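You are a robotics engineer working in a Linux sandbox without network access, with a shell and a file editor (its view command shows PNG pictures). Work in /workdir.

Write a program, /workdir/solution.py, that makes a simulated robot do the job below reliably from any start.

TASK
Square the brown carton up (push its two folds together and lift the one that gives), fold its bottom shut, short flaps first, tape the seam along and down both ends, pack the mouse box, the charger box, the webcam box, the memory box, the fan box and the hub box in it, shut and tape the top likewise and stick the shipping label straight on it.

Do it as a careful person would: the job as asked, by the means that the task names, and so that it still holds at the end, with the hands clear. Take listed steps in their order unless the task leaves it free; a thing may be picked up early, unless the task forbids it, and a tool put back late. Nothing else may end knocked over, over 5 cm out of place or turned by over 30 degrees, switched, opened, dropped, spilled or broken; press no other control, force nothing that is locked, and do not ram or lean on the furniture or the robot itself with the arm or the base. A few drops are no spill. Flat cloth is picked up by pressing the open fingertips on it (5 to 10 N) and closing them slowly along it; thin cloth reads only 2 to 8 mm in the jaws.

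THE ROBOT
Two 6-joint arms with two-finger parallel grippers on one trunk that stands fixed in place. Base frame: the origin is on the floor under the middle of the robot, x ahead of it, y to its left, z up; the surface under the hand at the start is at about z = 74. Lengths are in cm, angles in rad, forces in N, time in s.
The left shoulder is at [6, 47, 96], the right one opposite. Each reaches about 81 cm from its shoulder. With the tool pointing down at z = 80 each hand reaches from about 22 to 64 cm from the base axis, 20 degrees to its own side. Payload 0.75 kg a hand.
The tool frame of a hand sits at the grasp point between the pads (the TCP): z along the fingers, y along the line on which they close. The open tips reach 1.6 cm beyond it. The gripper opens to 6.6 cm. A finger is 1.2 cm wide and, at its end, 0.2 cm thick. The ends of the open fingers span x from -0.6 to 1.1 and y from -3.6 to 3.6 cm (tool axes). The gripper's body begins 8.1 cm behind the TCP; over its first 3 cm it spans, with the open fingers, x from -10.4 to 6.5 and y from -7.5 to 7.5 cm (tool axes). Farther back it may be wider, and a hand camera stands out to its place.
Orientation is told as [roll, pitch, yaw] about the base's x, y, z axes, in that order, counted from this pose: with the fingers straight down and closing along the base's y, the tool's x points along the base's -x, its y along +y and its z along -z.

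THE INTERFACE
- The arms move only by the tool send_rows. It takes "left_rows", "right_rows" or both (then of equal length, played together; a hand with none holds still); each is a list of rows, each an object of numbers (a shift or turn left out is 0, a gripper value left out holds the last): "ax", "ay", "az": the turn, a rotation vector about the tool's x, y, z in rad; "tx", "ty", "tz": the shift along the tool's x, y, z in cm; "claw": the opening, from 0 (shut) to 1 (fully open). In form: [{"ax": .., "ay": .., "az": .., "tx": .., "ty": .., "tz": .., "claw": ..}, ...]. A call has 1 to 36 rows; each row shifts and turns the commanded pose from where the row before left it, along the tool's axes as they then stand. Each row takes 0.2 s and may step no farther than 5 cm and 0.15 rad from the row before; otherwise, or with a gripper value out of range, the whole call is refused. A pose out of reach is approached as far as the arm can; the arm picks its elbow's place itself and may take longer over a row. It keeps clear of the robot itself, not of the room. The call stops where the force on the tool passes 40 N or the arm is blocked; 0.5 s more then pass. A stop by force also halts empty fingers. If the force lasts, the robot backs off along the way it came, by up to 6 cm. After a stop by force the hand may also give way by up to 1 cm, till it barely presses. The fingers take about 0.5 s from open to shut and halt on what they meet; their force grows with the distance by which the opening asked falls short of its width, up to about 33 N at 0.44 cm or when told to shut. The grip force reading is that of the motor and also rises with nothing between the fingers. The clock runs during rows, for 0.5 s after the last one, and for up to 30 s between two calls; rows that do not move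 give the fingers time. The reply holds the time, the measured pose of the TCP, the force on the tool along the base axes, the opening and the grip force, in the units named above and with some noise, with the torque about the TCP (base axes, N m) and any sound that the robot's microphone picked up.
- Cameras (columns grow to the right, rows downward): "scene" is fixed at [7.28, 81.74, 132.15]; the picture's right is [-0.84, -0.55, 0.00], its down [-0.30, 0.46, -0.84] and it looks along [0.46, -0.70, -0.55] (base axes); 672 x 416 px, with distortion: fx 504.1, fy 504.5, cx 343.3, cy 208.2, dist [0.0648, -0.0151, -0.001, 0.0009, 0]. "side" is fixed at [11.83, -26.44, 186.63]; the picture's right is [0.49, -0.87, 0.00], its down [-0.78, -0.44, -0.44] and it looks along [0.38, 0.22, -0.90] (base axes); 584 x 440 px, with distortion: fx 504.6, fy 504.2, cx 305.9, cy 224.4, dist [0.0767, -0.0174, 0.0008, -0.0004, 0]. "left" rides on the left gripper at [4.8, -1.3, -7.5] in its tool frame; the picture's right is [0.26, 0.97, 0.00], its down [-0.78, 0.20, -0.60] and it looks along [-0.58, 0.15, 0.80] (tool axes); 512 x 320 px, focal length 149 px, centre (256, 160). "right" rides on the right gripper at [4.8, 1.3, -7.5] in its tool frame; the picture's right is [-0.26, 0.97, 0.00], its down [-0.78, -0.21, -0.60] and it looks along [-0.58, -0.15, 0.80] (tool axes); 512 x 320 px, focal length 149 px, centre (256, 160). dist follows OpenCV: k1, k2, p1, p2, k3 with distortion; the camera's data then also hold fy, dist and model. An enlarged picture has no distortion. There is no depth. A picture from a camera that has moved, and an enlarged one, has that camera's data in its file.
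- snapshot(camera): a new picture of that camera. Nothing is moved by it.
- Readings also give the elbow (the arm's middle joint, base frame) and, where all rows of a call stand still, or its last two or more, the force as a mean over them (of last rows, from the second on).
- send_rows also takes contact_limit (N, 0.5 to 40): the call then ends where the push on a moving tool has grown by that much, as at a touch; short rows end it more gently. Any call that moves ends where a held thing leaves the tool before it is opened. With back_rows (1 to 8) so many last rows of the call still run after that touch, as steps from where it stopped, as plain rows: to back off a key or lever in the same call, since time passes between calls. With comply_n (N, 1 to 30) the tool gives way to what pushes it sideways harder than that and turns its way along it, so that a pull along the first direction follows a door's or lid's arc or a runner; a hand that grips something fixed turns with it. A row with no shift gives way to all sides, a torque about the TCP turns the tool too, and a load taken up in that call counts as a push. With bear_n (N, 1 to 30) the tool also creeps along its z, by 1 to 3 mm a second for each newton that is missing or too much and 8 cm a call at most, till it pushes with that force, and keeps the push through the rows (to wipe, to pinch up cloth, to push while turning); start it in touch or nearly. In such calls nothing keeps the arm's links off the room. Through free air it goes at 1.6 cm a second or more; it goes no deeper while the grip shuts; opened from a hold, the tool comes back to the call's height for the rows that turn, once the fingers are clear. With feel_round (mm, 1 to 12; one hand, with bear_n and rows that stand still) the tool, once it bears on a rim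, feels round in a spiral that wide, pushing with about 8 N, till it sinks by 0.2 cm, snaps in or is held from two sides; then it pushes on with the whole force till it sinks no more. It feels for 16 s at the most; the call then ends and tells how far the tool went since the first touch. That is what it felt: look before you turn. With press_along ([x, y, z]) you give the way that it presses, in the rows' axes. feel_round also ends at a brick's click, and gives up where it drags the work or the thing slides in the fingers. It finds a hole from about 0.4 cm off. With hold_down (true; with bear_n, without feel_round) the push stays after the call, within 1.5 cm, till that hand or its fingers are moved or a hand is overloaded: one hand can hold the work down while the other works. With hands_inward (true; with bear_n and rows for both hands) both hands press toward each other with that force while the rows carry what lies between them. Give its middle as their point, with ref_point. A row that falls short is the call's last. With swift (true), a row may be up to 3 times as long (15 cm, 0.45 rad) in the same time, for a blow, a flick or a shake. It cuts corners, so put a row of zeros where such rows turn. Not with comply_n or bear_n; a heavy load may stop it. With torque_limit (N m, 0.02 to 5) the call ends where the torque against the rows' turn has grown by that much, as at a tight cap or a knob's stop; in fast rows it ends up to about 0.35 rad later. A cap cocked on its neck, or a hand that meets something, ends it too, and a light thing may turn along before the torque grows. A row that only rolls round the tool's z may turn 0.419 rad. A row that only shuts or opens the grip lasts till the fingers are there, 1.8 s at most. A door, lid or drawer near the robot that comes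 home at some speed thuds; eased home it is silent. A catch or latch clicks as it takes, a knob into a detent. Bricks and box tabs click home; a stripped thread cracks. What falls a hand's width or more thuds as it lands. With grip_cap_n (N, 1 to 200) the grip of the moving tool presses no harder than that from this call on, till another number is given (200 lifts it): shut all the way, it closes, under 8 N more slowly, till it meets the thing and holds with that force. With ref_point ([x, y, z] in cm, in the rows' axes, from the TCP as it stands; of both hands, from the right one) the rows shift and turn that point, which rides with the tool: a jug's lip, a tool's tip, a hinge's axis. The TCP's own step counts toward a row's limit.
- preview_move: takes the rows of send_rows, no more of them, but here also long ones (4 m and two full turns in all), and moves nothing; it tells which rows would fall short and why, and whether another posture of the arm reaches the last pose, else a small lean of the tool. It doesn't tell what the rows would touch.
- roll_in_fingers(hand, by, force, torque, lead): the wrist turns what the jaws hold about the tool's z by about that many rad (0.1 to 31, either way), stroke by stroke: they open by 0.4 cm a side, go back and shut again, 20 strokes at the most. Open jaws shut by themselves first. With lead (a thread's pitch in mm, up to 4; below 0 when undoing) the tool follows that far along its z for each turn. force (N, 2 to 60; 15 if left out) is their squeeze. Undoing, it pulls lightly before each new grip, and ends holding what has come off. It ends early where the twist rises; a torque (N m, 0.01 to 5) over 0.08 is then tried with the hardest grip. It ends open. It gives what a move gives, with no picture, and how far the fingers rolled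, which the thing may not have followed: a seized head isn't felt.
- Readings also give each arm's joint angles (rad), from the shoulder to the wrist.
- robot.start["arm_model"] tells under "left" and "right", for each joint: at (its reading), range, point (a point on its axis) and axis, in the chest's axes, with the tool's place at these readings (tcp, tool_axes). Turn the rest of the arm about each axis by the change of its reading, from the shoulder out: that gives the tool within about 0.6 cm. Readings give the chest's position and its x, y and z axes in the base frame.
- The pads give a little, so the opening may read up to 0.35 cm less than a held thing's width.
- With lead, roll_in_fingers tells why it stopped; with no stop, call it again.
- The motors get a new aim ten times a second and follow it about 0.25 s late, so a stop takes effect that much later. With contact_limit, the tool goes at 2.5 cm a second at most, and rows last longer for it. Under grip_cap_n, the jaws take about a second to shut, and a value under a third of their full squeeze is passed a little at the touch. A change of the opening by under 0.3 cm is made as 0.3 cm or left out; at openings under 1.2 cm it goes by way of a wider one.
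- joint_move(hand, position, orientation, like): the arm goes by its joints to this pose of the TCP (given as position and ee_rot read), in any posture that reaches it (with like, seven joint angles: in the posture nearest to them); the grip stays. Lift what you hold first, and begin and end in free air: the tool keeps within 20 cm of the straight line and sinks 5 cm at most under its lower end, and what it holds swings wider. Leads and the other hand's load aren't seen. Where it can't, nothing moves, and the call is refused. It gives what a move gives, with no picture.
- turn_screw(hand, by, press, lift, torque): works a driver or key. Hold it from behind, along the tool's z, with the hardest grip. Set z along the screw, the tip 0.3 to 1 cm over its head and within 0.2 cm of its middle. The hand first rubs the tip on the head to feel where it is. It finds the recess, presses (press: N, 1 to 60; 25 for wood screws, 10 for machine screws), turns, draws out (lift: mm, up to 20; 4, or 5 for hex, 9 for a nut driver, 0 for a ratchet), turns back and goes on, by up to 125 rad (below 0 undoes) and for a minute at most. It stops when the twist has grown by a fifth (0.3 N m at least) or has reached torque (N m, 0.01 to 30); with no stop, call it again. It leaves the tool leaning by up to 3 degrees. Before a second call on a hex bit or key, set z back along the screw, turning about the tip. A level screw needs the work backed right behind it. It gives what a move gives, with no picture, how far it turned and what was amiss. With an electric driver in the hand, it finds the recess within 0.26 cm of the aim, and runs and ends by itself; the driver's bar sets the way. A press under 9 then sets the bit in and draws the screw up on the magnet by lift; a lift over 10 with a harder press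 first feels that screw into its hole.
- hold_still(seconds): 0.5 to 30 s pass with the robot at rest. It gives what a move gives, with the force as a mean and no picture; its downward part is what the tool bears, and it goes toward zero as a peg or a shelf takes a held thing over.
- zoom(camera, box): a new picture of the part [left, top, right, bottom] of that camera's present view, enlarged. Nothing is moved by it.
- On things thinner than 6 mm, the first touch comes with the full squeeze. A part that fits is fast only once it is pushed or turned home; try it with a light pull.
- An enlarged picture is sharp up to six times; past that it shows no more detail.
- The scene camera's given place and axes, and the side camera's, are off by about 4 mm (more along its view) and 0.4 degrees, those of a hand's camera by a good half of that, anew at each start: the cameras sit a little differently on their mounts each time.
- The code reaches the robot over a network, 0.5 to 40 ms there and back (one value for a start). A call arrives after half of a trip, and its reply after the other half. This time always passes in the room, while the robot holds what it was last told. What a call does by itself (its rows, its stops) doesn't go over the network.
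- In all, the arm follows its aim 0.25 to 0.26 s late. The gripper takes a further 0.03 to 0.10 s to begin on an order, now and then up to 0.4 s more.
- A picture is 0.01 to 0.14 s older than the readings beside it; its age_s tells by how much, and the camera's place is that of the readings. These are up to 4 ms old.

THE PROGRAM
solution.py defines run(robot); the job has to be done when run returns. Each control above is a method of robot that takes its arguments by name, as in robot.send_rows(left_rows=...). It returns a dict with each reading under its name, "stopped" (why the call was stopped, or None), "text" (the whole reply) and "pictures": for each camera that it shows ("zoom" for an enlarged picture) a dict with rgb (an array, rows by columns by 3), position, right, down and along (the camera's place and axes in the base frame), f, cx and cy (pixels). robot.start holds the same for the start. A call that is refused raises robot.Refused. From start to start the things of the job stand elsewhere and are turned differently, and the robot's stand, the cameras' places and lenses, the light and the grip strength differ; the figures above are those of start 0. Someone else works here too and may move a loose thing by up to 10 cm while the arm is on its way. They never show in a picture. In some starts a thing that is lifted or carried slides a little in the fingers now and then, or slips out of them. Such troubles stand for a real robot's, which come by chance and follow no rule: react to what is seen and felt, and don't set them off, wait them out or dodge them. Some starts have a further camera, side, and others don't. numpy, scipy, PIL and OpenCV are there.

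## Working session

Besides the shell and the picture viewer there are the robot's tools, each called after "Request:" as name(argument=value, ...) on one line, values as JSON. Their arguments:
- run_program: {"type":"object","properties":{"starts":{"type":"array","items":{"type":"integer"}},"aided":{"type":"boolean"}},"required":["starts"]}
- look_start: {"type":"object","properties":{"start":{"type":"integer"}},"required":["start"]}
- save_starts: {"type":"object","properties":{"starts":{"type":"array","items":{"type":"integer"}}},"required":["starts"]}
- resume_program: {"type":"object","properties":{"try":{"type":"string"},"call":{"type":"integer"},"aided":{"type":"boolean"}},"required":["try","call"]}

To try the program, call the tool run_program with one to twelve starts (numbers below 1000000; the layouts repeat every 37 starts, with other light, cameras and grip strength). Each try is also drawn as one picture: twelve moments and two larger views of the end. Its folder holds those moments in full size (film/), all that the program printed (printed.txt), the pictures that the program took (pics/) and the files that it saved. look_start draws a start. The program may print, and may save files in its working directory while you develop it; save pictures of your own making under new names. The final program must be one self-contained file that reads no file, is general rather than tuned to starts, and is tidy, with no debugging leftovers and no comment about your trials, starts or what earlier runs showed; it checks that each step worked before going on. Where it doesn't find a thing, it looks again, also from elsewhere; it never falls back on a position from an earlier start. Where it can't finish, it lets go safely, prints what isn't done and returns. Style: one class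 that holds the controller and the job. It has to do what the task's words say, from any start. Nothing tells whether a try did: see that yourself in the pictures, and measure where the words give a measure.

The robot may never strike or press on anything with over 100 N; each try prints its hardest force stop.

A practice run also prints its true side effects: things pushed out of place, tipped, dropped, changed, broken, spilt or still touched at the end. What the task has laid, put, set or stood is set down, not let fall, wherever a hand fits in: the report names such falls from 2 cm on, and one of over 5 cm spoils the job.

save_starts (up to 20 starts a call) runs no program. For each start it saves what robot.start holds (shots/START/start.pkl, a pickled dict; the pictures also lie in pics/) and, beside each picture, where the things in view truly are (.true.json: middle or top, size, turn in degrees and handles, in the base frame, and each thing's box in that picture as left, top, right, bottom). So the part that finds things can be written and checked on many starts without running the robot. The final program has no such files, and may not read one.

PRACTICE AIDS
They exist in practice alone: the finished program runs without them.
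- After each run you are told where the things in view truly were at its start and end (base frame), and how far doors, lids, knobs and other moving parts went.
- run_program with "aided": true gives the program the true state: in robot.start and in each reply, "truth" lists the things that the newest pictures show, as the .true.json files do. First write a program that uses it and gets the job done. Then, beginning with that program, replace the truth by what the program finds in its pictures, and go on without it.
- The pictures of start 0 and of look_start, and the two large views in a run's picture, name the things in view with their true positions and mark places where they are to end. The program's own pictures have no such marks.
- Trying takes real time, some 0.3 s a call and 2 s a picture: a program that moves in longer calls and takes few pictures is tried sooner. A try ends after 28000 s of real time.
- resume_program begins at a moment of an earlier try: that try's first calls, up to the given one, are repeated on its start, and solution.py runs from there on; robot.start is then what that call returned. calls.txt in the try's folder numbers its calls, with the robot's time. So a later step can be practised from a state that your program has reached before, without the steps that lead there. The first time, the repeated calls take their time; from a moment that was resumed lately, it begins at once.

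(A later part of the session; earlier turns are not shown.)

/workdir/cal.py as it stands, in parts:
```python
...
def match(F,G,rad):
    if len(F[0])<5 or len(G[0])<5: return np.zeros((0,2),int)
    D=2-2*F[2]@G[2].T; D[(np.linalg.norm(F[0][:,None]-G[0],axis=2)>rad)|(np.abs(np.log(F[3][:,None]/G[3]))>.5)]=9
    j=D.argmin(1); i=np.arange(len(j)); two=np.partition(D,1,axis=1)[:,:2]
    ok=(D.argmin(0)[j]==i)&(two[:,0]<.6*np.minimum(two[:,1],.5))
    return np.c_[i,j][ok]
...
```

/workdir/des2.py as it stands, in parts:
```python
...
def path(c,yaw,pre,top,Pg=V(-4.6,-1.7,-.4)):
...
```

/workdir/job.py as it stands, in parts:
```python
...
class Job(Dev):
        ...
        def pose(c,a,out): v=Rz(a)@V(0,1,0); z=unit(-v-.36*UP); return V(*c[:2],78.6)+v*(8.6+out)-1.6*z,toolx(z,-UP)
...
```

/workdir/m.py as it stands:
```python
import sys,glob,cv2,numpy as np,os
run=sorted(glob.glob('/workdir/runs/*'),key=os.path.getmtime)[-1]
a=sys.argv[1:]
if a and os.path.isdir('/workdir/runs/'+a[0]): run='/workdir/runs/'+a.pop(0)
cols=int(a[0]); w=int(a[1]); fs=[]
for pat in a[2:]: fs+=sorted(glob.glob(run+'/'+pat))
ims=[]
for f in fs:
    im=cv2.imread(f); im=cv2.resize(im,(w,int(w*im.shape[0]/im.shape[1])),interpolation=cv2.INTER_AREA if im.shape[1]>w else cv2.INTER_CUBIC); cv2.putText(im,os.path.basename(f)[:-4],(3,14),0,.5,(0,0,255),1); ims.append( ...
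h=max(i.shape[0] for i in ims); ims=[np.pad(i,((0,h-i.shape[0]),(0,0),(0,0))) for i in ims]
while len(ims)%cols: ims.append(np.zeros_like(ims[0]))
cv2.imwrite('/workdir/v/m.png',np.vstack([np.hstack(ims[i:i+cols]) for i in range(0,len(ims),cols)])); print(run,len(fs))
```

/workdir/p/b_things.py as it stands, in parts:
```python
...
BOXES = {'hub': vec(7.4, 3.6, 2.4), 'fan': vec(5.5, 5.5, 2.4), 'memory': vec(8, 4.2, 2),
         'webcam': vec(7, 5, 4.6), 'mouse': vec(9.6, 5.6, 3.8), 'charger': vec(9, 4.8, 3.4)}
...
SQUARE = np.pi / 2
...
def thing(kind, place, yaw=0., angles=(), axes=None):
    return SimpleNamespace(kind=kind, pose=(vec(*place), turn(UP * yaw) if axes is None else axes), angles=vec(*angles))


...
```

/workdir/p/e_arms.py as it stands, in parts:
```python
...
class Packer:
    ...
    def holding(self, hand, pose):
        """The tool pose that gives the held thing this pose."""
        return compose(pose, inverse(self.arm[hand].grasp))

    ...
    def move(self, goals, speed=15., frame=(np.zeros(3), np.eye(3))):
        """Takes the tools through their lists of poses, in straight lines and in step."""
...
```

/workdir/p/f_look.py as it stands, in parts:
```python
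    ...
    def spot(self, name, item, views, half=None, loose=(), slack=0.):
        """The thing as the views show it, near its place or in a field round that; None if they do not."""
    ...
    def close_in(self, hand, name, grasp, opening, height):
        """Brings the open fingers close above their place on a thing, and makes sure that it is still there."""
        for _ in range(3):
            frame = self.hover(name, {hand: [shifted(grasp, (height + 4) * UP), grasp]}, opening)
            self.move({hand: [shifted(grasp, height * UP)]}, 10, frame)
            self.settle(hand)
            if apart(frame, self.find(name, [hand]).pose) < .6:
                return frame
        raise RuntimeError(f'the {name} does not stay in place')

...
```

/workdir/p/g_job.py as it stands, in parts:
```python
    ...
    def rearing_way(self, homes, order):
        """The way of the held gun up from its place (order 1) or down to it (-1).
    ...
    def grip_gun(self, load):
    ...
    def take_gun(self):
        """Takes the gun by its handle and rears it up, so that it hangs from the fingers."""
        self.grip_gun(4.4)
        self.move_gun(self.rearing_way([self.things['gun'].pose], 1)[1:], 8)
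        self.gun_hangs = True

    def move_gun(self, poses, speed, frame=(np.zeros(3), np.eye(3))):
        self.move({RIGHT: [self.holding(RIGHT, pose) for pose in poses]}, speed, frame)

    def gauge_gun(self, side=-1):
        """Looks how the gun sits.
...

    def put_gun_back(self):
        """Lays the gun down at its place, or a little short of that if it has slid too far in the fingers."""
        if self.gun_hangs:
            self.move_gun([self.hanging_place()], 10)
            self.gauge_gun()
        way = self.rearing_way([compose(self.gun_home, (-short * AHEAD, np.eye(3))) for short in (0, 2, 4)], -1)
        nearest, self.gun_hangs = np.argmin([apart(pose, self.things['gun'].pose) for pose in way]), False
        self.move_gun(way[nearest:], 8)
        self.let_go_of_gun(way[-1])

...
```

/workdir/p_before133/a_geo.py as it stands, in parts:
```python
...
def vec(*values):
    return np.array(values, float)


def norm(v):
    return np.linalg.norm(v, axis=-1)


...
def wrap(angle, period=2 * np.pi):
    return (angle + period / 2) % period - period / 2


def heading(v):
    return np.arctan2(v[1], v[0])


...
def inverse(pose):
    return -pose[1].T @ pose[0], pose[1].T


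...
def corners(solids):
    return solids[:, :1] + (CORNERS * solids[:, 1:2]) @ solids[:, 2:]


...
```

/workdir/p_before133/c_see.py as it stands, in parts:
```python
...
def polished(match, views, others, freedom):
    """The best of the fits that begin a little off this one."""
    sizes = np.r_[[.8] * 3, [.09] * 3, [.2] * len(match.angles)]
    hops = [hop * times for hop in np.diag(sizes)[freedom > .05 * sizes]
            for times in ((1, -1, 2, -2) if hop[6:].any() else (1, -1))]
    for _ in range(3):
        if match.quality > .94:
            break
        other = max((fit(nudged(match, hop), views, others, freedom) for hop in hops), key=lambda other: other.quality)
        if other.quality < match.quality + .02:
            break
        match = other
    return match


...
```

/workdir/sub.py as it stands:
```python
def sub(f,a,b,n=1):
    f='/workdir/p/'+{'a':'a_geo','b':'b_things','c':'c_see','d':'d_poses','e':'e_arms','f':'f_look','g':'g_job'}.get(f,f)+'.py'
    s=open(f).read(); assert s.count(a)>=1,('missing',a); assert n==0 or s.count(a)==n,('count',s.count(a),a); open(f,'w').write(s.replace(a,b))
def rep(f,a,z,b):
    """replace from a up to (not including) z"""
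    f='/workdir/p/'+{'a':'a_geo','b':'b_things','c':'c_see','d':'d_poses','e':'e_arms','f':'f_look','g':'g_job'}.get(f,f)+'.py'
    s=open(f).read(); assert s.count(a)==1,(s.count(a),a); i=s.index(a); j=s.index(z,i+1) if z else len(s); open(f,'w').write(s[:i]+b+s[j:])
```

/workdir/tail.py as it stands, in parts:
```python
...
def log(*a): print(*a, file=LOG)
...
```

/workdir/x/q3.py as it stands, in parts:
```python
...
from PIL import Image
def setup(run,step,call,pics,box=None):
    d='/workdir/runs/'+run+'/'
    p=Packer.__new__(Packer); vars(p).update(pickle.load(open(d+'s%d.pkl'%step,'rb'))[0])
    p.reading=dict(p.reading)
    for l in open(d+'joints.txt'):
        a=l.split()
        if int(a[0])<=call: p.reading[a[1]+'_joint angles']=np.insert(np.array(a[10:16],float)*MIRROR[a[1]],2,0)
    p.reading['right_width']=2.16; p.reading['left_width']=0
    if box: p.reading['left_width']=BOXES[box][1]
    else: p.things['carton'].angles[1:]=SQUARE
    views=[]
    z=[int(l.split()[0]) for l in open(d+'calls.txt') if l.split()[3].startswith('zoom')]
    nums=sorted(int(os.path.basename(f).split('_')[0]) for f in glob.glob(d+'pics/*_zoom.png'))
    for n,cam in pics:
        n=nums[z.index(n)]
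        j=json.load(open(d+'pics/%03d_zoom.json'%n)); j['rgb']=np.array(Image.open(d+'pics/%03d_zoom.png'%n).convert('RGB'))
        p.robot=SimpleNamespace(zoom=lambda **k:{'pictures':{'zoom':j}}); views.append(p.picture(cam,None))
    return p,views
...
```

View /workdir/runs/142_start457/film.png

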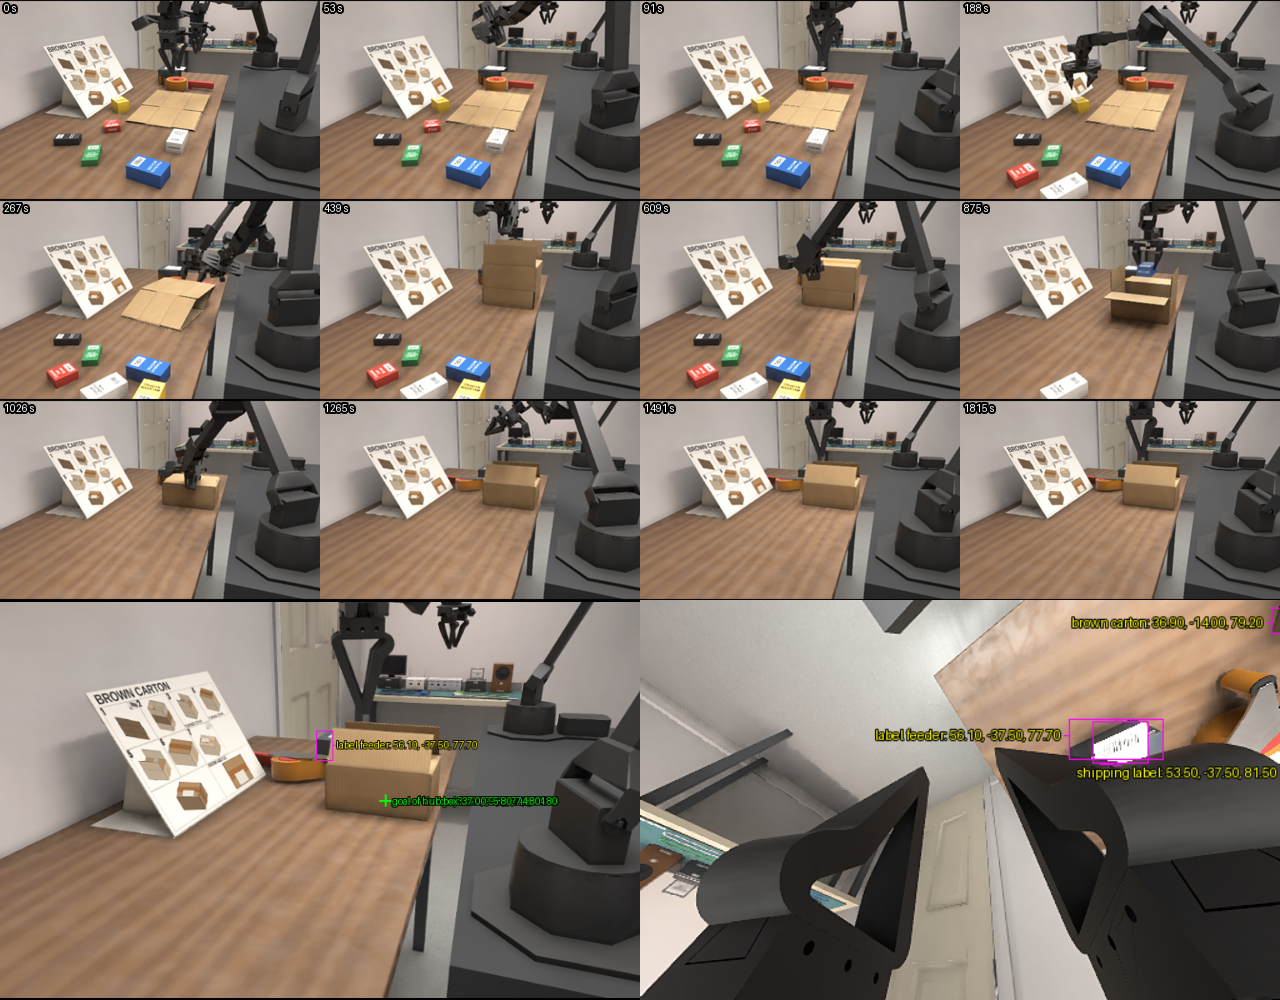

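```bash
cd /workdir; for f in $(grep -l "right hand): the held thing" runs/1[0-2]*/log.txt runs/13[0-2]*/log.txt runs/09[5-9]*/log.txt runs/14*/log.txt); do grep -B3 -E "ERROR.*right hand\): the held" $f | grep -E "ERROR|spot gun|gauge gun" | tail -2 | sed -E 's/RuntimeError.*in (row [0-9]+).*\[(.*)\]/\1 \2/' | cut -c1-120 | tr '\n' ' ' | sed -E 's/ gun \[.*ERROR/ ERROR/; s/ slid.*ERROR/ ERROR/'; echo " $(echo $f | cut -d/ -f2)"; done | cut -c1-170; python3 m.py 142_start434 1 1100 f0549_webcam.jpg f0556_webcam.jpg f0621_webcam.jpg
```

```text
   745 spot gun ERROR 16 748 row 15 'tape_seam:2042', 'take_gun:1939', 'move_gun:1942', 'move:1062', 'heed:958'  113_start310
   750 spot gun ERROR 16 753 row 5 'tape_seam:2045', 'take_gun:1942', 'move_gun:1945', 'move:1062', 'heed:958'  116_start313
   782 spot gun ERROR 16 787 row 6 'tape_seam:2048', 'take_gun:1945', 'move_gun:1948', 'move:1062', 'heed:958'  118_start324
   712 spot gun ERROR 16 715 row 6 'tape_seam:2048', 'take_gun:1945', 'move_gun:1948', 'move:1062', 'heed:958'  122_start347
   352 gauge gun ERROR 5 353 row 23 'tape_seam:2088', 'put_gun_back:1985', 'move_gun:1966', 'move:1075', 'heed:965'  132_start435
ERROR 5 303 row 22 'tape_seam:1938', 'put_gun_back:1837', 'move_gun:1819', 'move:1027', 'heed:930' ERROR 5 327 row 6 'tape_seam:1918', 'take_gun:1816', 'move_gun:1819', '
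ERROR 16 706 row 21 'tape_seam:1938', 'take_gun:1836', 'move_gun:1839', 'move:1027', 'heed:930'  099_start252
ERROR 16 783 row 3 'tape_seam:2125', 'run_tape:2115', 'tape_end:2058', 'move:1085', 'heed:975'  140_start457
   702 spot gun ERROR 16 707 row 5 'tape_seam:2129', 'run_tape:2101', 'roll:2032', 'move:1085', 'heed:975'  142_start457
/workdir/runs/142_start434 3
```

View /workdir/v/m.png

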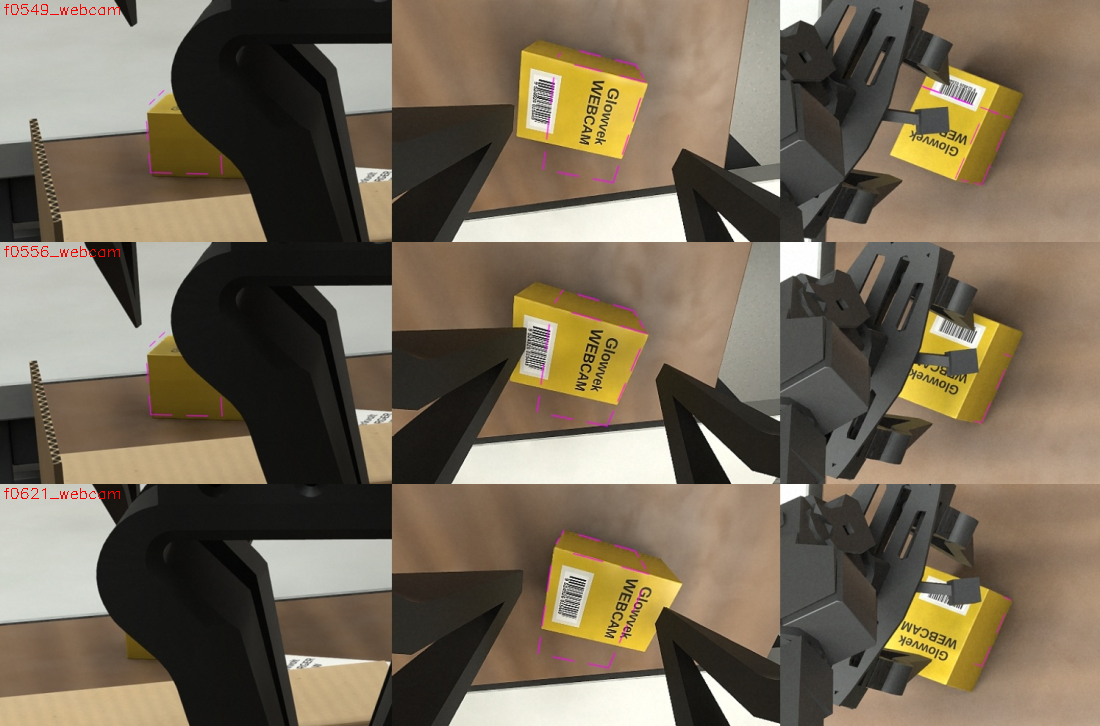

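```bash
cd /workdir; ps aux --sort=-%cpu | head -4 | cut -c1-130; grep -n "BOXES = " -A3 p/b_things.py; sed -n '/^def nudged/,/^$/p' p/b_things.py; cat > /tmp/e4.py <<'EOF'
from sub import *
sub('g', '''        """Takes the gun by its handle and rears it up, so that it hangs from the fingers."""
        self.grip_gun(4.4)
        self.move_gun(self.rearing_way([self.things['gun'].pose], 1)[1:], 8)
''', '''        """Takes the gun by its handle, rears it up on its tip and lifts it, so that it hangs from the fingers."""
        self.grip_gun(4.4)
        tools = [self.holding(RIGHT, pose) for pose in self.rearing_way([self.things['gun'].pose], 1)]
        self.move({RIGHT: tools[1:-3]}, 8)
        self.check_hold_on_gun()
        self.move({RIGHT: tools[-3:]}, 8)
''')
sub('g', '''        self.gauge_gun()
        if inverse(self.arm[RIGHT].grasp)[0][2] > 1.1:
            raise RuntimeError('the tape gun has slid toward the fingertips')
''', '''        self.check_hold_on_gun()
''')
sub('g', '''    def put_gun_back(self):
''', '''    def check_hold_on_gun(self):
        self.gauge_gun()
        if inverse(self.arm[RIGHT].grasp)[0][2] > 1.1:
            raise RuntimeError('the tape gun has slid toward the fingertips')

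    def put_gun_back(self):
''')
sub('c', '''    """The best of the fits that begin a little off this one."""
''', '''    """The best of the fits that begin a little off this one or, for an oblong box, crosswise in its corners."""
''')
sub('c', '''    for _ in range(3):
        if match.quality > .94:
''', '''    if match.kind in BOXES and (excess := np.ptp(BOXES[match.kind][:2]) / 2):
        hops += [vec(along, across, 0, 0, 0, SQUARE) for along in (excess, -excess) for across in (excess, -excess)]
    for _ in range(3):
        if match.quality > .94:
''')
EOF
PYTHONPATH=. python3 /tmp/e4.py; ./build v=0
cat > x/q6.py <<'EOF'
import sys; sys.path.insert(0,'/workdir/x')
from q3 import *
from multiprocessing import Pool
def one(a):
    run,step,n,name,place,yaw,err,w=a
    cams=['scene','left','side']
    d='/workdir/runs/'+run+'/'
    z=[int(l.split()[0]) for l in open(d+'calls.txt') if l.split()[3].startswith('zoom')]
    if not all(n-i in z for i in range(3)) or n-3 in z: return None
    try: p,views=setup(run,step,n,[(n-2+i,c) for i,c in enumerate(cams)],name,w)
    except Exception as e: return None
    out=[]
    for flip in (0,1):
        it=thing(name,place,np.radians(yaw)+flip*SQUARE); m=p.spot(name,it,views,slack=9)
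        out.append((abs(np.degrees(wrap(heading(m.pose[1][:,0])-np.radians(yaw),np.pi)))>45,m.quality,m.rating,norm(m.pose[0]-place+err)))
    return run[4:],n,name,out
jobs=[]
for f in sorted(glob.glob('/workdir/runs/14[02]*/log.txt')):
    step=0
    for l in open(f):
        if l.startswith('STEP'): step=int(l.split()[1])
        m=re.match(r' *(\d+) spot (hub|memory|webcam|mouse|charger) \w+ \[(.*?)\] yaw (\S+) .*err \[(.*?)\].*\| (hover|close_in)',l)
        if m and 8<=step<=13: jobs.append((f.split('/')[-2],step,int(m[1]),m[2],np.array(m[3].split(),float),float(m[4]),np.array(m[5].split(),float),6.6))
with Pool(2) as P: R=[r for r in P.map(one,jobs) if r]
print(len(jobs),len(R),'wrong prior corrected',sum(not r[3][1][0] for r in R))
for r in R:
    if r[3][0][0] or r[3][1][0] or 'start434' in r[0] and r[2]=='webcam': print(*r[:3],*['flip%d q%.2f r%.2f e%.1f |'%o for o in r[3]])
EOF
sed -i 's/def setup(run,step,call,pics,box=None)/def setup(run,step,call,pics,box=None,w=None)/; s/=BOXES\[box\]\[1\]/=w or BOXES[box][1]/' x/q3.py; time OMP_NUM_THREADS=1 python3 x/q6.py | head -50
```

```text
USER       PID %CPU %MEM    VSZ   RSS TTY      STAT START   TIME COMMAND
root         1  0.9  0.4  69104 16972 ?        S<Ll Dec25  11:49 /process_api --firecracker-init --addr 0.0.0.0:2024 --max-ws-buff
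root      7651  0.6  0.0      0     0 ?        I    Dec25   6:43 [kdamond.0]
5:BOXES = {'hub': vec(7.4, 3.6, 2.4), 'fan': vec(5.5, 5.5, 2.4), 'memory': vec(8, 4.2, 2),
6-         'webcam': vec(7, 5, 4.6), 'mouse': vec(9.6, 5.6, 3.8), 'charger': vec(9, 4.8, 3.4)}
7-HALF_LENGTH, HALF_WIDTH, CARD, FLAP = 11., 8., .3, 8.1
8-SHORT_HINGE, LONG_HINGE, LID = 4.7, 5.1, 5.35
def nudged(item, by):
    """The thing shifted and turned along its own axes, with its angles changed."""
    place, axes = compose(item.pose, (by[:3], turn(by[3:6])))
    return thing(item.kind, place, angles=item.angles + by[6:], axes=axes)

271 267 wrong prior corrected 229
start456 597 webcam flip0 q1.00 r1.37 e0.4 | flip1 q0.75 r0.94 e0.4 |
start456 602 webcam flip0 q1.00 r1.41 e0.4 | flip1 q0.86 r0.94 e4.1 |
start457 552 webcam flip0 q1.00 r1.44 e0.4 | flip1 q0.84 r0.91 e3.0 |
start459 579 webcam flip0 q0.99 r1.35 e0.0 | flip1 q0.71 r0.89 e0.2 |
start460 410 hub flip0 q1.00 r1.33 e0.4 | flip1 q0.72 r0.86 e2.1 |
start460 749 charger flip0 q1.00 r1.25 e0.4 | flip1 q0.67 r0.69 e0.4 |
start462 438 hub flip0 q1.00 r1.34 e0.3 | flip1 q0.75 r0.81 e0.1 |
start464 431 hub flip0 q0.94 r1.07 e1.0 | flip1 q0.95 r1.06 e2.1 |
start464 436 hub flip0 q1.00 r1.13 e0.3 | flip1 q0.98 r1.10 e2.6 |
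start464 440 hub flip0 q0.99 r1.14 e0.3 | flip1 q0.98 r1.06 e2.2 |
start464 529 memory flip0 q0.93 r1.17 e0.2 | flip1 q0.90 r1.07 e2.5 |
start467 456 hub flip0 q1.00 r1.34 e0.7 | flip1 q0.90 r1.03 e2.5 |
start467 536 memory flip0 q1.00 r1.43 e0.6 | flip1 q0.94 r1.19 e3.2 |
start467 540 memory flip0 q1.00 r1.43 e0.6 | flip1 q0.99 r1.28 e3.2 |
start310 542 webcam flip0 q1.00 r1.42 e0.3 | flip1 q0.63 r0.86 e0.2 |
start317 574 webcam flip0 q1.00 r1.31 e0.3 | flip1 q0.74 r0.92 e0.3 |
start317 665 charger flip0 q1.00 r1.15 e0.2 | flip1 q0.96 r1.05 e2.9 |
start324 514 hub flip0 q0.99 r1.25 e0.5 | flip1 q0.82 r0.96 e1.7 |
start329 440 hub flip0 q1.00 r1.28 e0.3 | flip1 q0.99 r1.19 e2.8 |
start329 566 webcam flip0 q1.00 r1.33 e0.3 | flip1 q0.81 r0.97 e3.1 |
start342 411 hub flip0 q0.83 r1.08 e0.2 | flip1 q0.95 r1.00 e2.7 |
start342 415 hub flip0 q0.68 r0.96 e0.5 | flip1 q0.97 r1.03 e1.8 |
start342 495 memory flip0 q0.77 r1.16 e0.5 | flip1 q0.72 r0.94 e2.3 |
start434 500 memory flip0 q0.80 r1.18 e0.3 | flip1 q0.88 r1.03 e2.2 |
start434 505 memory flip0 q0.83 r1.21 e0.2 | flip1 q0.70 r0.88 e2.3 |
start434 549 webcam flip1 q0.85 r1.22 e0.4 | flip1 q0.83 r1.21 e0.4 |
start434 556 webcam flip1 q0.83 r1.19 e0.4 | flip1 q0.83 r1.21 e0.4 |
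start434 571 webcam flip0 q0.83 r0.96 e1.6 | flip1 q0.84 r1.23 e0.3 |
start434 576 webcam flip1 q0.82 r1.20 e0.3 | flip1 q0.82 r1.20 e0.3 |
start434 591 webcam flip1 q0.86 r1.26 e0.3 | flip1 q0.86 r1.24 e0.3 |
start434 596 webcam flip1 q0.84 r1.24 e0.4 | flip1 q0.84 r1.23 e0.4 |
start434 613 webcam flip1 q1.00 r1.37 e0.3 | flip1 q1.00 r1.37 e0.3 |
start434 617 webcam flip1 q1.00 r1.38 e0.3 | flip1 q1.00 r1.38 e0.3 |
start434 621 webcam flip1 q1.00 r1.36 e0.3 | flip1 q1.00 r1.36 e0.3 |
start434 636 webcam flip1 q1.00 r1.38 e0.3 | flip1 q1.00 r1.38 e0.3 |
start434 641 webcam flip1 q1.00 r1.40 e0.3 | flip1 q1.00 r1.40 e0.3 |
start434 656 webcam flip1 q0.97 r1.37 e0.3 | flip1 q0.98 r1.38 e0.3 |
start434 660 webcam flip1 q1.00 r1.40 e0.3 | flip1 q1.00 r1.40 e0.3 |
real	1m8.809s
user	2m5.161s
sys	0m5.293s
```

```bash
cd /workdir && ls p && wc -l p/*.py && awk 'length>120' p/*.py | head && cat build | head -60
```

```text
a_geo.py
b_things.py
c_see.py
d_poses.py
e_arms.py
f_look.py
g_job.py
   249 p/a_geo.py
   108 p/b_things.py
   346 p/c_see.py
   168 p/d_poses.py
   316 p/e_arms.py
   203 p/f_look.py
   927 p/g_job.py
  2317 total
#!/usr/bin/env python3
"""./build [final] [run=069_start4 from=3] [to=5] [keep=1] [stop=N] [pre=code]"""
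import sys,glob,pickle,re
src=''.join(open(f).read().rstrip('\n')+'\n\n\n' for f in sorted(glob.glob('/workdir/p/[a-z]_*.py')))
src=re.sub(r'\n\n\n(    # -----)',r'\n\n\1',src).rstrip('\n')+'\n'
O={}
for a in sys.argv[1:]:
    k,_,v=a.partition('='); O[k]=int(v) if v.isdigit() else v
if 'final' not in O:
    if 'run' in O:
        O['state']='/workdir/runs/%s/s%d.pkl'%(O['run'],O['from']); print('resume',O['run'],'call',pickle.load(open(O['state'],'rb'))[1])
    if 'tries' in O: src=re.sub(r'RETRIES = \d+','RETRIES = %d'%O['tries'],src)
    src+=open('/workdir/tail.py').read()+'OPT = %r\n'%O
compile(src,'solution.py','exec'); open('/workdir/solution.py','w').write(src)
```

```bash
cd /workdir && grep -n "def take_gun" -A75 p/g_job.py
```

```text
603:    def take_gun(self):
604-        """Takes the gun by its handle, rears it up on its tip and lifts it, so that it hangs from the fingers."""
605-        self.grip_gun(4.4)
606-        tools = [self.holding(RIGHT, pose) for pose in self.rearing_way([self.things['gun'].pose], 1)]
607-        self.move({RIGHT: tools[1:-3]}, 8)
608-        self.check_hold_on_gun()
609-        self.move({RIGHT: tools[-3:]}, 8)
610-        self.gun_hangs = True
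611-
612-    def move_gun(self, poses, speed, frame=(np.zeros(3), np.eye(3))):
613-        self.move({RIGHT: [self.holding(RIGHT, pose) for pose in poses]}, speed, frame)
614-
615-    def gauge_gun(self, side=-1):
616-        """Looks how the gun sits.
617-
618-        It has twisted away from the end that it last pressed on, by as much as the jaws have opened.
619-        """
620-        arm = self.arm[RIGHT]
621-        twist = np.interp(self.width(RIGHT) - self.handle_width, (0, .23, .45, .7, 1.1),
622-                          np.radians((0, 10, 17, 24, 32)))
623-        arm.grasp = compose((0 * UP, turn(UP * (-side * twist - heading(-arm.grasp[1][:, 0])))), arm.grasp)
624-        self.things['gun'].pose = compose(self.at(RIGHT), arm.grasp)
625-        self.gauge(RIGHT, vec(1, .15, .5, .04, .12, .04))
626-
627-    def check_hold_on_gun(self):
628-        self.gauge_gun()
629-        if inverse(self.arm[RIGHT].grasp)[0][2] > 1.1:
630-            raise RuntimeError('the tape gun has slid toward the fingertips')
631-
632-    def put_gun_back(self):
633-        """Lays the gun down at its place, or a little short of that if it has slid too far in the fingers."""
634-        if self.gun_hangs:
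635-            self.move_gun([self.hanging_place()], 10)
636-            self.gauge_gun()
637-        way = self.rearing_way([compose(self.gun_home, (-short * AHEAD, np.eye(3))) for short in (0, 2, 4)], -1)
638-        nearest, self.gun_hangs = np.argmin([apart(pose, self.things['gun'].pose) for pose in way]), False
639-        self.move_gun(way[nearest:], 8)
640-        self.let_go_of_gun(way[-1])
641-
642-    def roll(self, speed, *steps):
643-        """Moves the hanging gun along the seam, as little askew as the wrist allows."""
644-        frame = self.things['carton'].pose
645-        for skew in np.arange(.05, .5, .02):
646-            tools = [self.holding(RIGHT, compose(frame, rolling(*step, skew))) for step in steps]
647-            margin = np.interp(skew, (.05, .09, .2), (.13, .07, .03))
648-            to_spare = backward(RIGHT, tools[-1], self.error[RIGHT], self.arm[RIGHT].wish, margin) is not None
649-            if to_spare and self.track(RIGHT, filled([self.aim(RIGHT)] + tools)[1:], self.arm[RIGHT].wish):
650-                break
651-        self.move({RIGHT: tools}, speed)
652-
653-    def roller_height(self):
654-        return compose(self.things['gun'].pose, (ROLLER, np.eye(3)))[0][2] - self.things['carton'].pose[0][2] - LID
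655-
656-    def feel_roller(self):
657-        """While the roller bears on the lid, learns how far the gun has slid through the fingers."""
658-        arm = self.arm[RIGHT]
659-        arm.grasp = compose(arm.grasp, ((self.roller_height() - 1.2) * AHEAD, np.eye(3)))
660-
661-    def tape_end(self, side, tilt, torque):
662-        """Rolls the tape up the far end (side 1) or down the near one.
663-
664-        A straight grip gives way before the roller presses enough, so the hand turns on till the handle jams in it.
665-        """
666-        heights = [-4.6, -1.25] if side > 0 else [-1.25, -4.85]
667-        self.roll(6, (13.3 * side, -3.3 - .8 * side, tilt))
668-        self.settle(RIGHT, within=.35)
669-        free, inward = self.aim(RIGHT), -side * self.things['carton'].pose[1][:, 0]
670-        rest, twist = self.reading['right_torque'][1], 0
671-        self.move({RIGHT: [shifted(free, 1.4 * inward)]}, 5)
672-        for _ in range(3):
673-            rise = (self.aim(RIGHT)[0] - free[0]) * UP
674-            while (lacking := torque - side * (rest - self.reading['right_torque'][1])) > .06:
675-                twist += np.clip(.2 * lacking, .035, .15)
676-                if twist > .65:
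677-                    raise RuntimeError('the roller finds no hold on the end of the carton')
678-                pressed = shifted(free, rise + (1.4 + twist) * inward)
```

```bash
cd /workdir && ./build v=0 && tail -3 solution.py && cat tail.py | head -120
```

```text
    except Exception as e: log('ABORT', traceback.format_exc()[-900:] if not isinstance(e, RuntimeError) else e)
    log('END call', P.n, 't %.0f' % P.t, 'real %.0f' % (time.time() - T0))
OPT = {'v': 0}


# ======================= DEV TAIL
import pickle, sys, time, traceback, re, os
np.set_printoptions(precision=2, suppress=True, linewidth=190)
LOG = open('log.txt', 'w', buffering=1)
JL = open('joints.txt', 'w', buffering=1)
def log(*a): print(*a, file=LOG)
def caller():
    f = sys._getframe(2); out = []
    while f and len(out) < 3:
        n = f.f_code.co_name
        if n not in ('move', 'play', 'find', 'spot', 'move_gun', 'wrapped', 'run', 'work', '<lambda>', 'call', 'attempt'): out.append('%s:%d' % (n, f.f_lineno))
        if n == 'wrapped': break
        f = f.f_back
    return ' '.join(out)
class Proxy:
    def __init__(s, r): s.r = r; s.n = 0; s.start = r.start; s.Refused = r.Refused; s.T = {}; s.t = 0; s.fresh = {}
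    def __getattr__(s, k):
        def call(**kw):
            try: out = getattr(s.r, k)(**kw)
            except s.Refused as e: log('  REFUSED', k, str(e)[:200]); raise
            s.n += 1; s.t = out.get('t', s.t)
            for t in out.get('truth') or []: s.T[t['name']] = t; s.fresh[t['name']] = s.n
            for l in out['text'].split('\n'):
                if 'heard' in l or 'out of reach' in l: log('   ', s.n, l[:160])
            if out.get('stopped'): log('  STOPPED', s.n, out['stopped'])
            return out
        return call
def truth_of(P, name, item):
    T = P.robot.T; ok = lambda n: n in T and P.robot.fresh[n] > P.robot.n - 6
    def d(c, yaw, per):
        return 'err %s %.1f' % (item.pose[0] - c, np.degrees(wrap(heading(item.pose[1][:, 0]) - np.radians(yaw), per)))
    if name in BOXES and ok(name + ' box'):
        t = T[name + ' box']; return d(t['centre'], t['yaw'], SQUARE) + ' tilt %s' % t.get('tilt')
    if name == 'gun' and ok('red tape gun'): t = T['red tape gun']; return d(t['centre'], t['yaw'], 2 * np.pi) + ' tilt %s' % t.get('tilt')
    if name in ('feeder', 'label') and ok('shipping label'): t = T['shipping label']; return d(t['centre'], t['yaw'], SQUARE)
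    if name == 'carton':
        s = ''
        if ok('brown carton'):
            t = T['brown carton']; s = 'T %s %s' % (t['centre'], t['yaw'])
            if item.kind == 'lying': s = d(t['centre'], t['yaw'], SQUARE)
            else:
                c = [compose(item.pose, (k * HALF_WIDTH * mix(ACROSS, AHEAD, item.angles[0]) + k * .15 * ACROSS, np.eye(3)))[0] for k in (1, -1)]
                c = min(c, key=lambda c: norm(c - t['centre'])); s = 'err %s %.1f' % (c - t['centre'], np.degrees(wrap(heading(item.pose[1][:, 0]) - np.radians(t['yaw']), SQUARE)))
        return s + ' ' + ' '.join('%s%s=%.0f' % (n.split()[2][0] + n.split()[2][1], n.split()[3][0], t['now']) for n, t in sorted(T.items()) if 'now' in t and 'carton' in n and ok(n))
    return ''
def overlay(views, items, name):
    ims = []
    for v in views[:8]:
        im = v.rgb[..., ::-1].copy()
        for it in items:
            e = world_edges(it); m = edge_marks(v, e, solids_of(it), .5)
            for a, b in project(v, e[m.index]) if m else (): cv2.line(im, tuple((a * 16).astype(int).tolist()), tuple(((a + .6 * (b - a)) * 16).astype(int).tolist()), (255, 0, 255), 1, cv2.LINE_AA, 4)
        ims.append(cv2.resize(im, (int(330 * im.shape[1] / im.shape[0]), 330), interpolation=cv2.INTER_AREA))
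    if ims: cv2.imwrite(name + '.jpg', np.hstack(ims))
def show(item): return '%s %s yaw %.1f%s' % (item.kind, item.pose[0], np.degrees(heading(item.pose[1][:, 0])), ' %s' % np.degrees(item.angles).round() if len(item.angles) else '')
def keep(views):
    return [SimpleNamespace(**{**vars(v), 'shades': None, 'rgb': cv2.imencode('.jpg', v.rgb, [1, 97])[1]}) for v in views]
def bare(it): return thing(it.kind, it.pose[0], 0, it.angles, it.pose[1])
def dump(s, f): pickle.dump(({**{k: v for k, v in vars(s).items() if k not in ('robot', 'last') and not callable(v)}, 'things': {n: bare(t) for n, t in s.things.items()}}, s.robot.n), open(f, 'wb'))
class Dev(Packer):
    def spot(s, name, item, views, *a, **k):
        global best_match
        real, got = best_match, []
        def spy(*a, **k): got.append(real(*a, **k)); return got[-1]
        best_match = spy
        try: m = super().spot(name, item, views, *a, **k)
        finally: best_match = real
        g = m or got[-1]; tag = 'f%04d_%s' % (s.robot.n, name)
        if g:
            log('  ', s.robot.n, 'spot' if m else 'MISS', name, show(g), 'q%.2f c%.2f' % (g.quality, getattr(g, 'colour', 0)), 'moved %.1f' % norm(g.pose[0] - item.pose[0]), '|', truth_of(s, name, g), '|', caller())
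            if len(views) < 9: overlay(views, [g], tag)
        else: log('  ', s.robot.n, 'NOTHING', name)
        if (len(views) < 9 or not m) and OPT.get('keep'): pickle.dump((name, bare(item), keep(views), a, s.solids(name), s.robot.T), open(tag + '.pkl', 'wb'))
        return m
    def look(s, *a, **k):
        s.last = super().look(*a, **k); return s.last
    def gauge(s, hand, *a, **k):
        name = s.arm[hand].held; before = s.arm[hand].grasp; it = s.things[name]; old = thing(it.kind, it.pose[0], 0, it.angles, it.pose[1])
        out = super().gauge(hand, *a, **k); g = s.arm[hand].grasp; tag = 'f%04d_held' % s.robot.n
        log('  ', s.robot.n, 'gauge', name, 'slid', before[1].T @ (g[0] - before[0]), np.degrees(turn_of(before[1].T @ g[1])).round(1), 'w %.2f' % s.width(hand), '|', truth_of(s, name, s.things[name]), '|', caller())
        overlay(s.last, [s.things[name]], tag)
        if OPT.get('keep'): pickle.dump((name, old, keep(s.last), a, s.solids(name), s.robot.T), open(tag + '.pkl', 'wb'))
        return out
    def check_tape(s):
        views = []; look = s.look
        s.look = lambda *a, **k: (views.append(look(*a, **k)), views[-1])[1]
        def tracer(frame, ev, arg):
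            if frame.f_code.co_name != 'check_tape': return None
            if ev == 'return' and 'excess' in frame.f_locals: log('   tape', frame.f_locals['excess'])
            return tracer
        sys.settrace(tracer)
        try: super().check_tape()
        finally:
            sys.settrace(None); del s.look
            if len(views) > 1: overlay(sum(views, []), [], 'f%04d_tape' % s.robot.n)
    def play(s, paths, *a, **k):
        try: return super().play(paths, *a, **k)
        finally:
            for h in paths: a = s.arm[h]; JL.write(' '.join([str(s.robot.n), h, sys._getframe(1).f_code.co_name, str(a.load)] + ['%.5f' % x for x in np.r_[a.wish, s.joints(h), a.way, a.bias]]) + '\n')
            if OPT.get('v', 1): log('    .', s.robot.n, 't%.0f' % s.robot.t, ' '.join('%s %s lag%s F%s w%.2f%s' % (h[0], s.at(h)[0].round(1), s.lag(h).round(1), np.round(s.reading[h + '_force']), s.width(h), ' T%.2f h%.1f' % (s.reading[h + '_torque'][1], s.roller_height()) if s.arm[h].held == 'gun' else '') for h in paths), caller())
            if OPT.get('film') and s.robot.n >= OPT['film'] and sys._getframe(1).f_code.co_name != 'settle':
                n = s.robot.n; overlay(Packer.look(s, np.mean([s.at(h)[0] for h in paths], 0), OPT.get('rad', 12)), [], 'f%04d_film' % n); s.robot.n = n
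            if s.robot.n >= OPT.get('stop', 1e9): raise SystemExit
    def recover(s):
        if OPT.get('tries') == 0: raise SystemExit
        s.last = None
        log('RECOVER', s.robot.n)
        try: return super().recover()
        except Exception as e:
            dump(s, 'e%d.pkl' % s.robot.n); log('ERROR rec', s.robot.n, repr(e), ['%s:%d' % (x.name, x.lineno) for x in traceback.extract_tb(e.__traceback__)[1:] if x.name not in ('play', 'spot')]); raise
    def steps(s):
        def wrap_step(i, title, step):
            def wrapped():
                s.last = None
                if i not in s.saved: dump(s, 's%d.pkl' % i)
                s.saved.append(i)
                log('STEP', i, title, 'wood_end %s y0 %.0f' % (s.wood_end, s.flat_place[0][1]) if i == 1 else '', 'call', s.robot.n, 't %.0f' % s.robot.t, 'real %.0f' % (time.time() - T0))
                try: return step()
```

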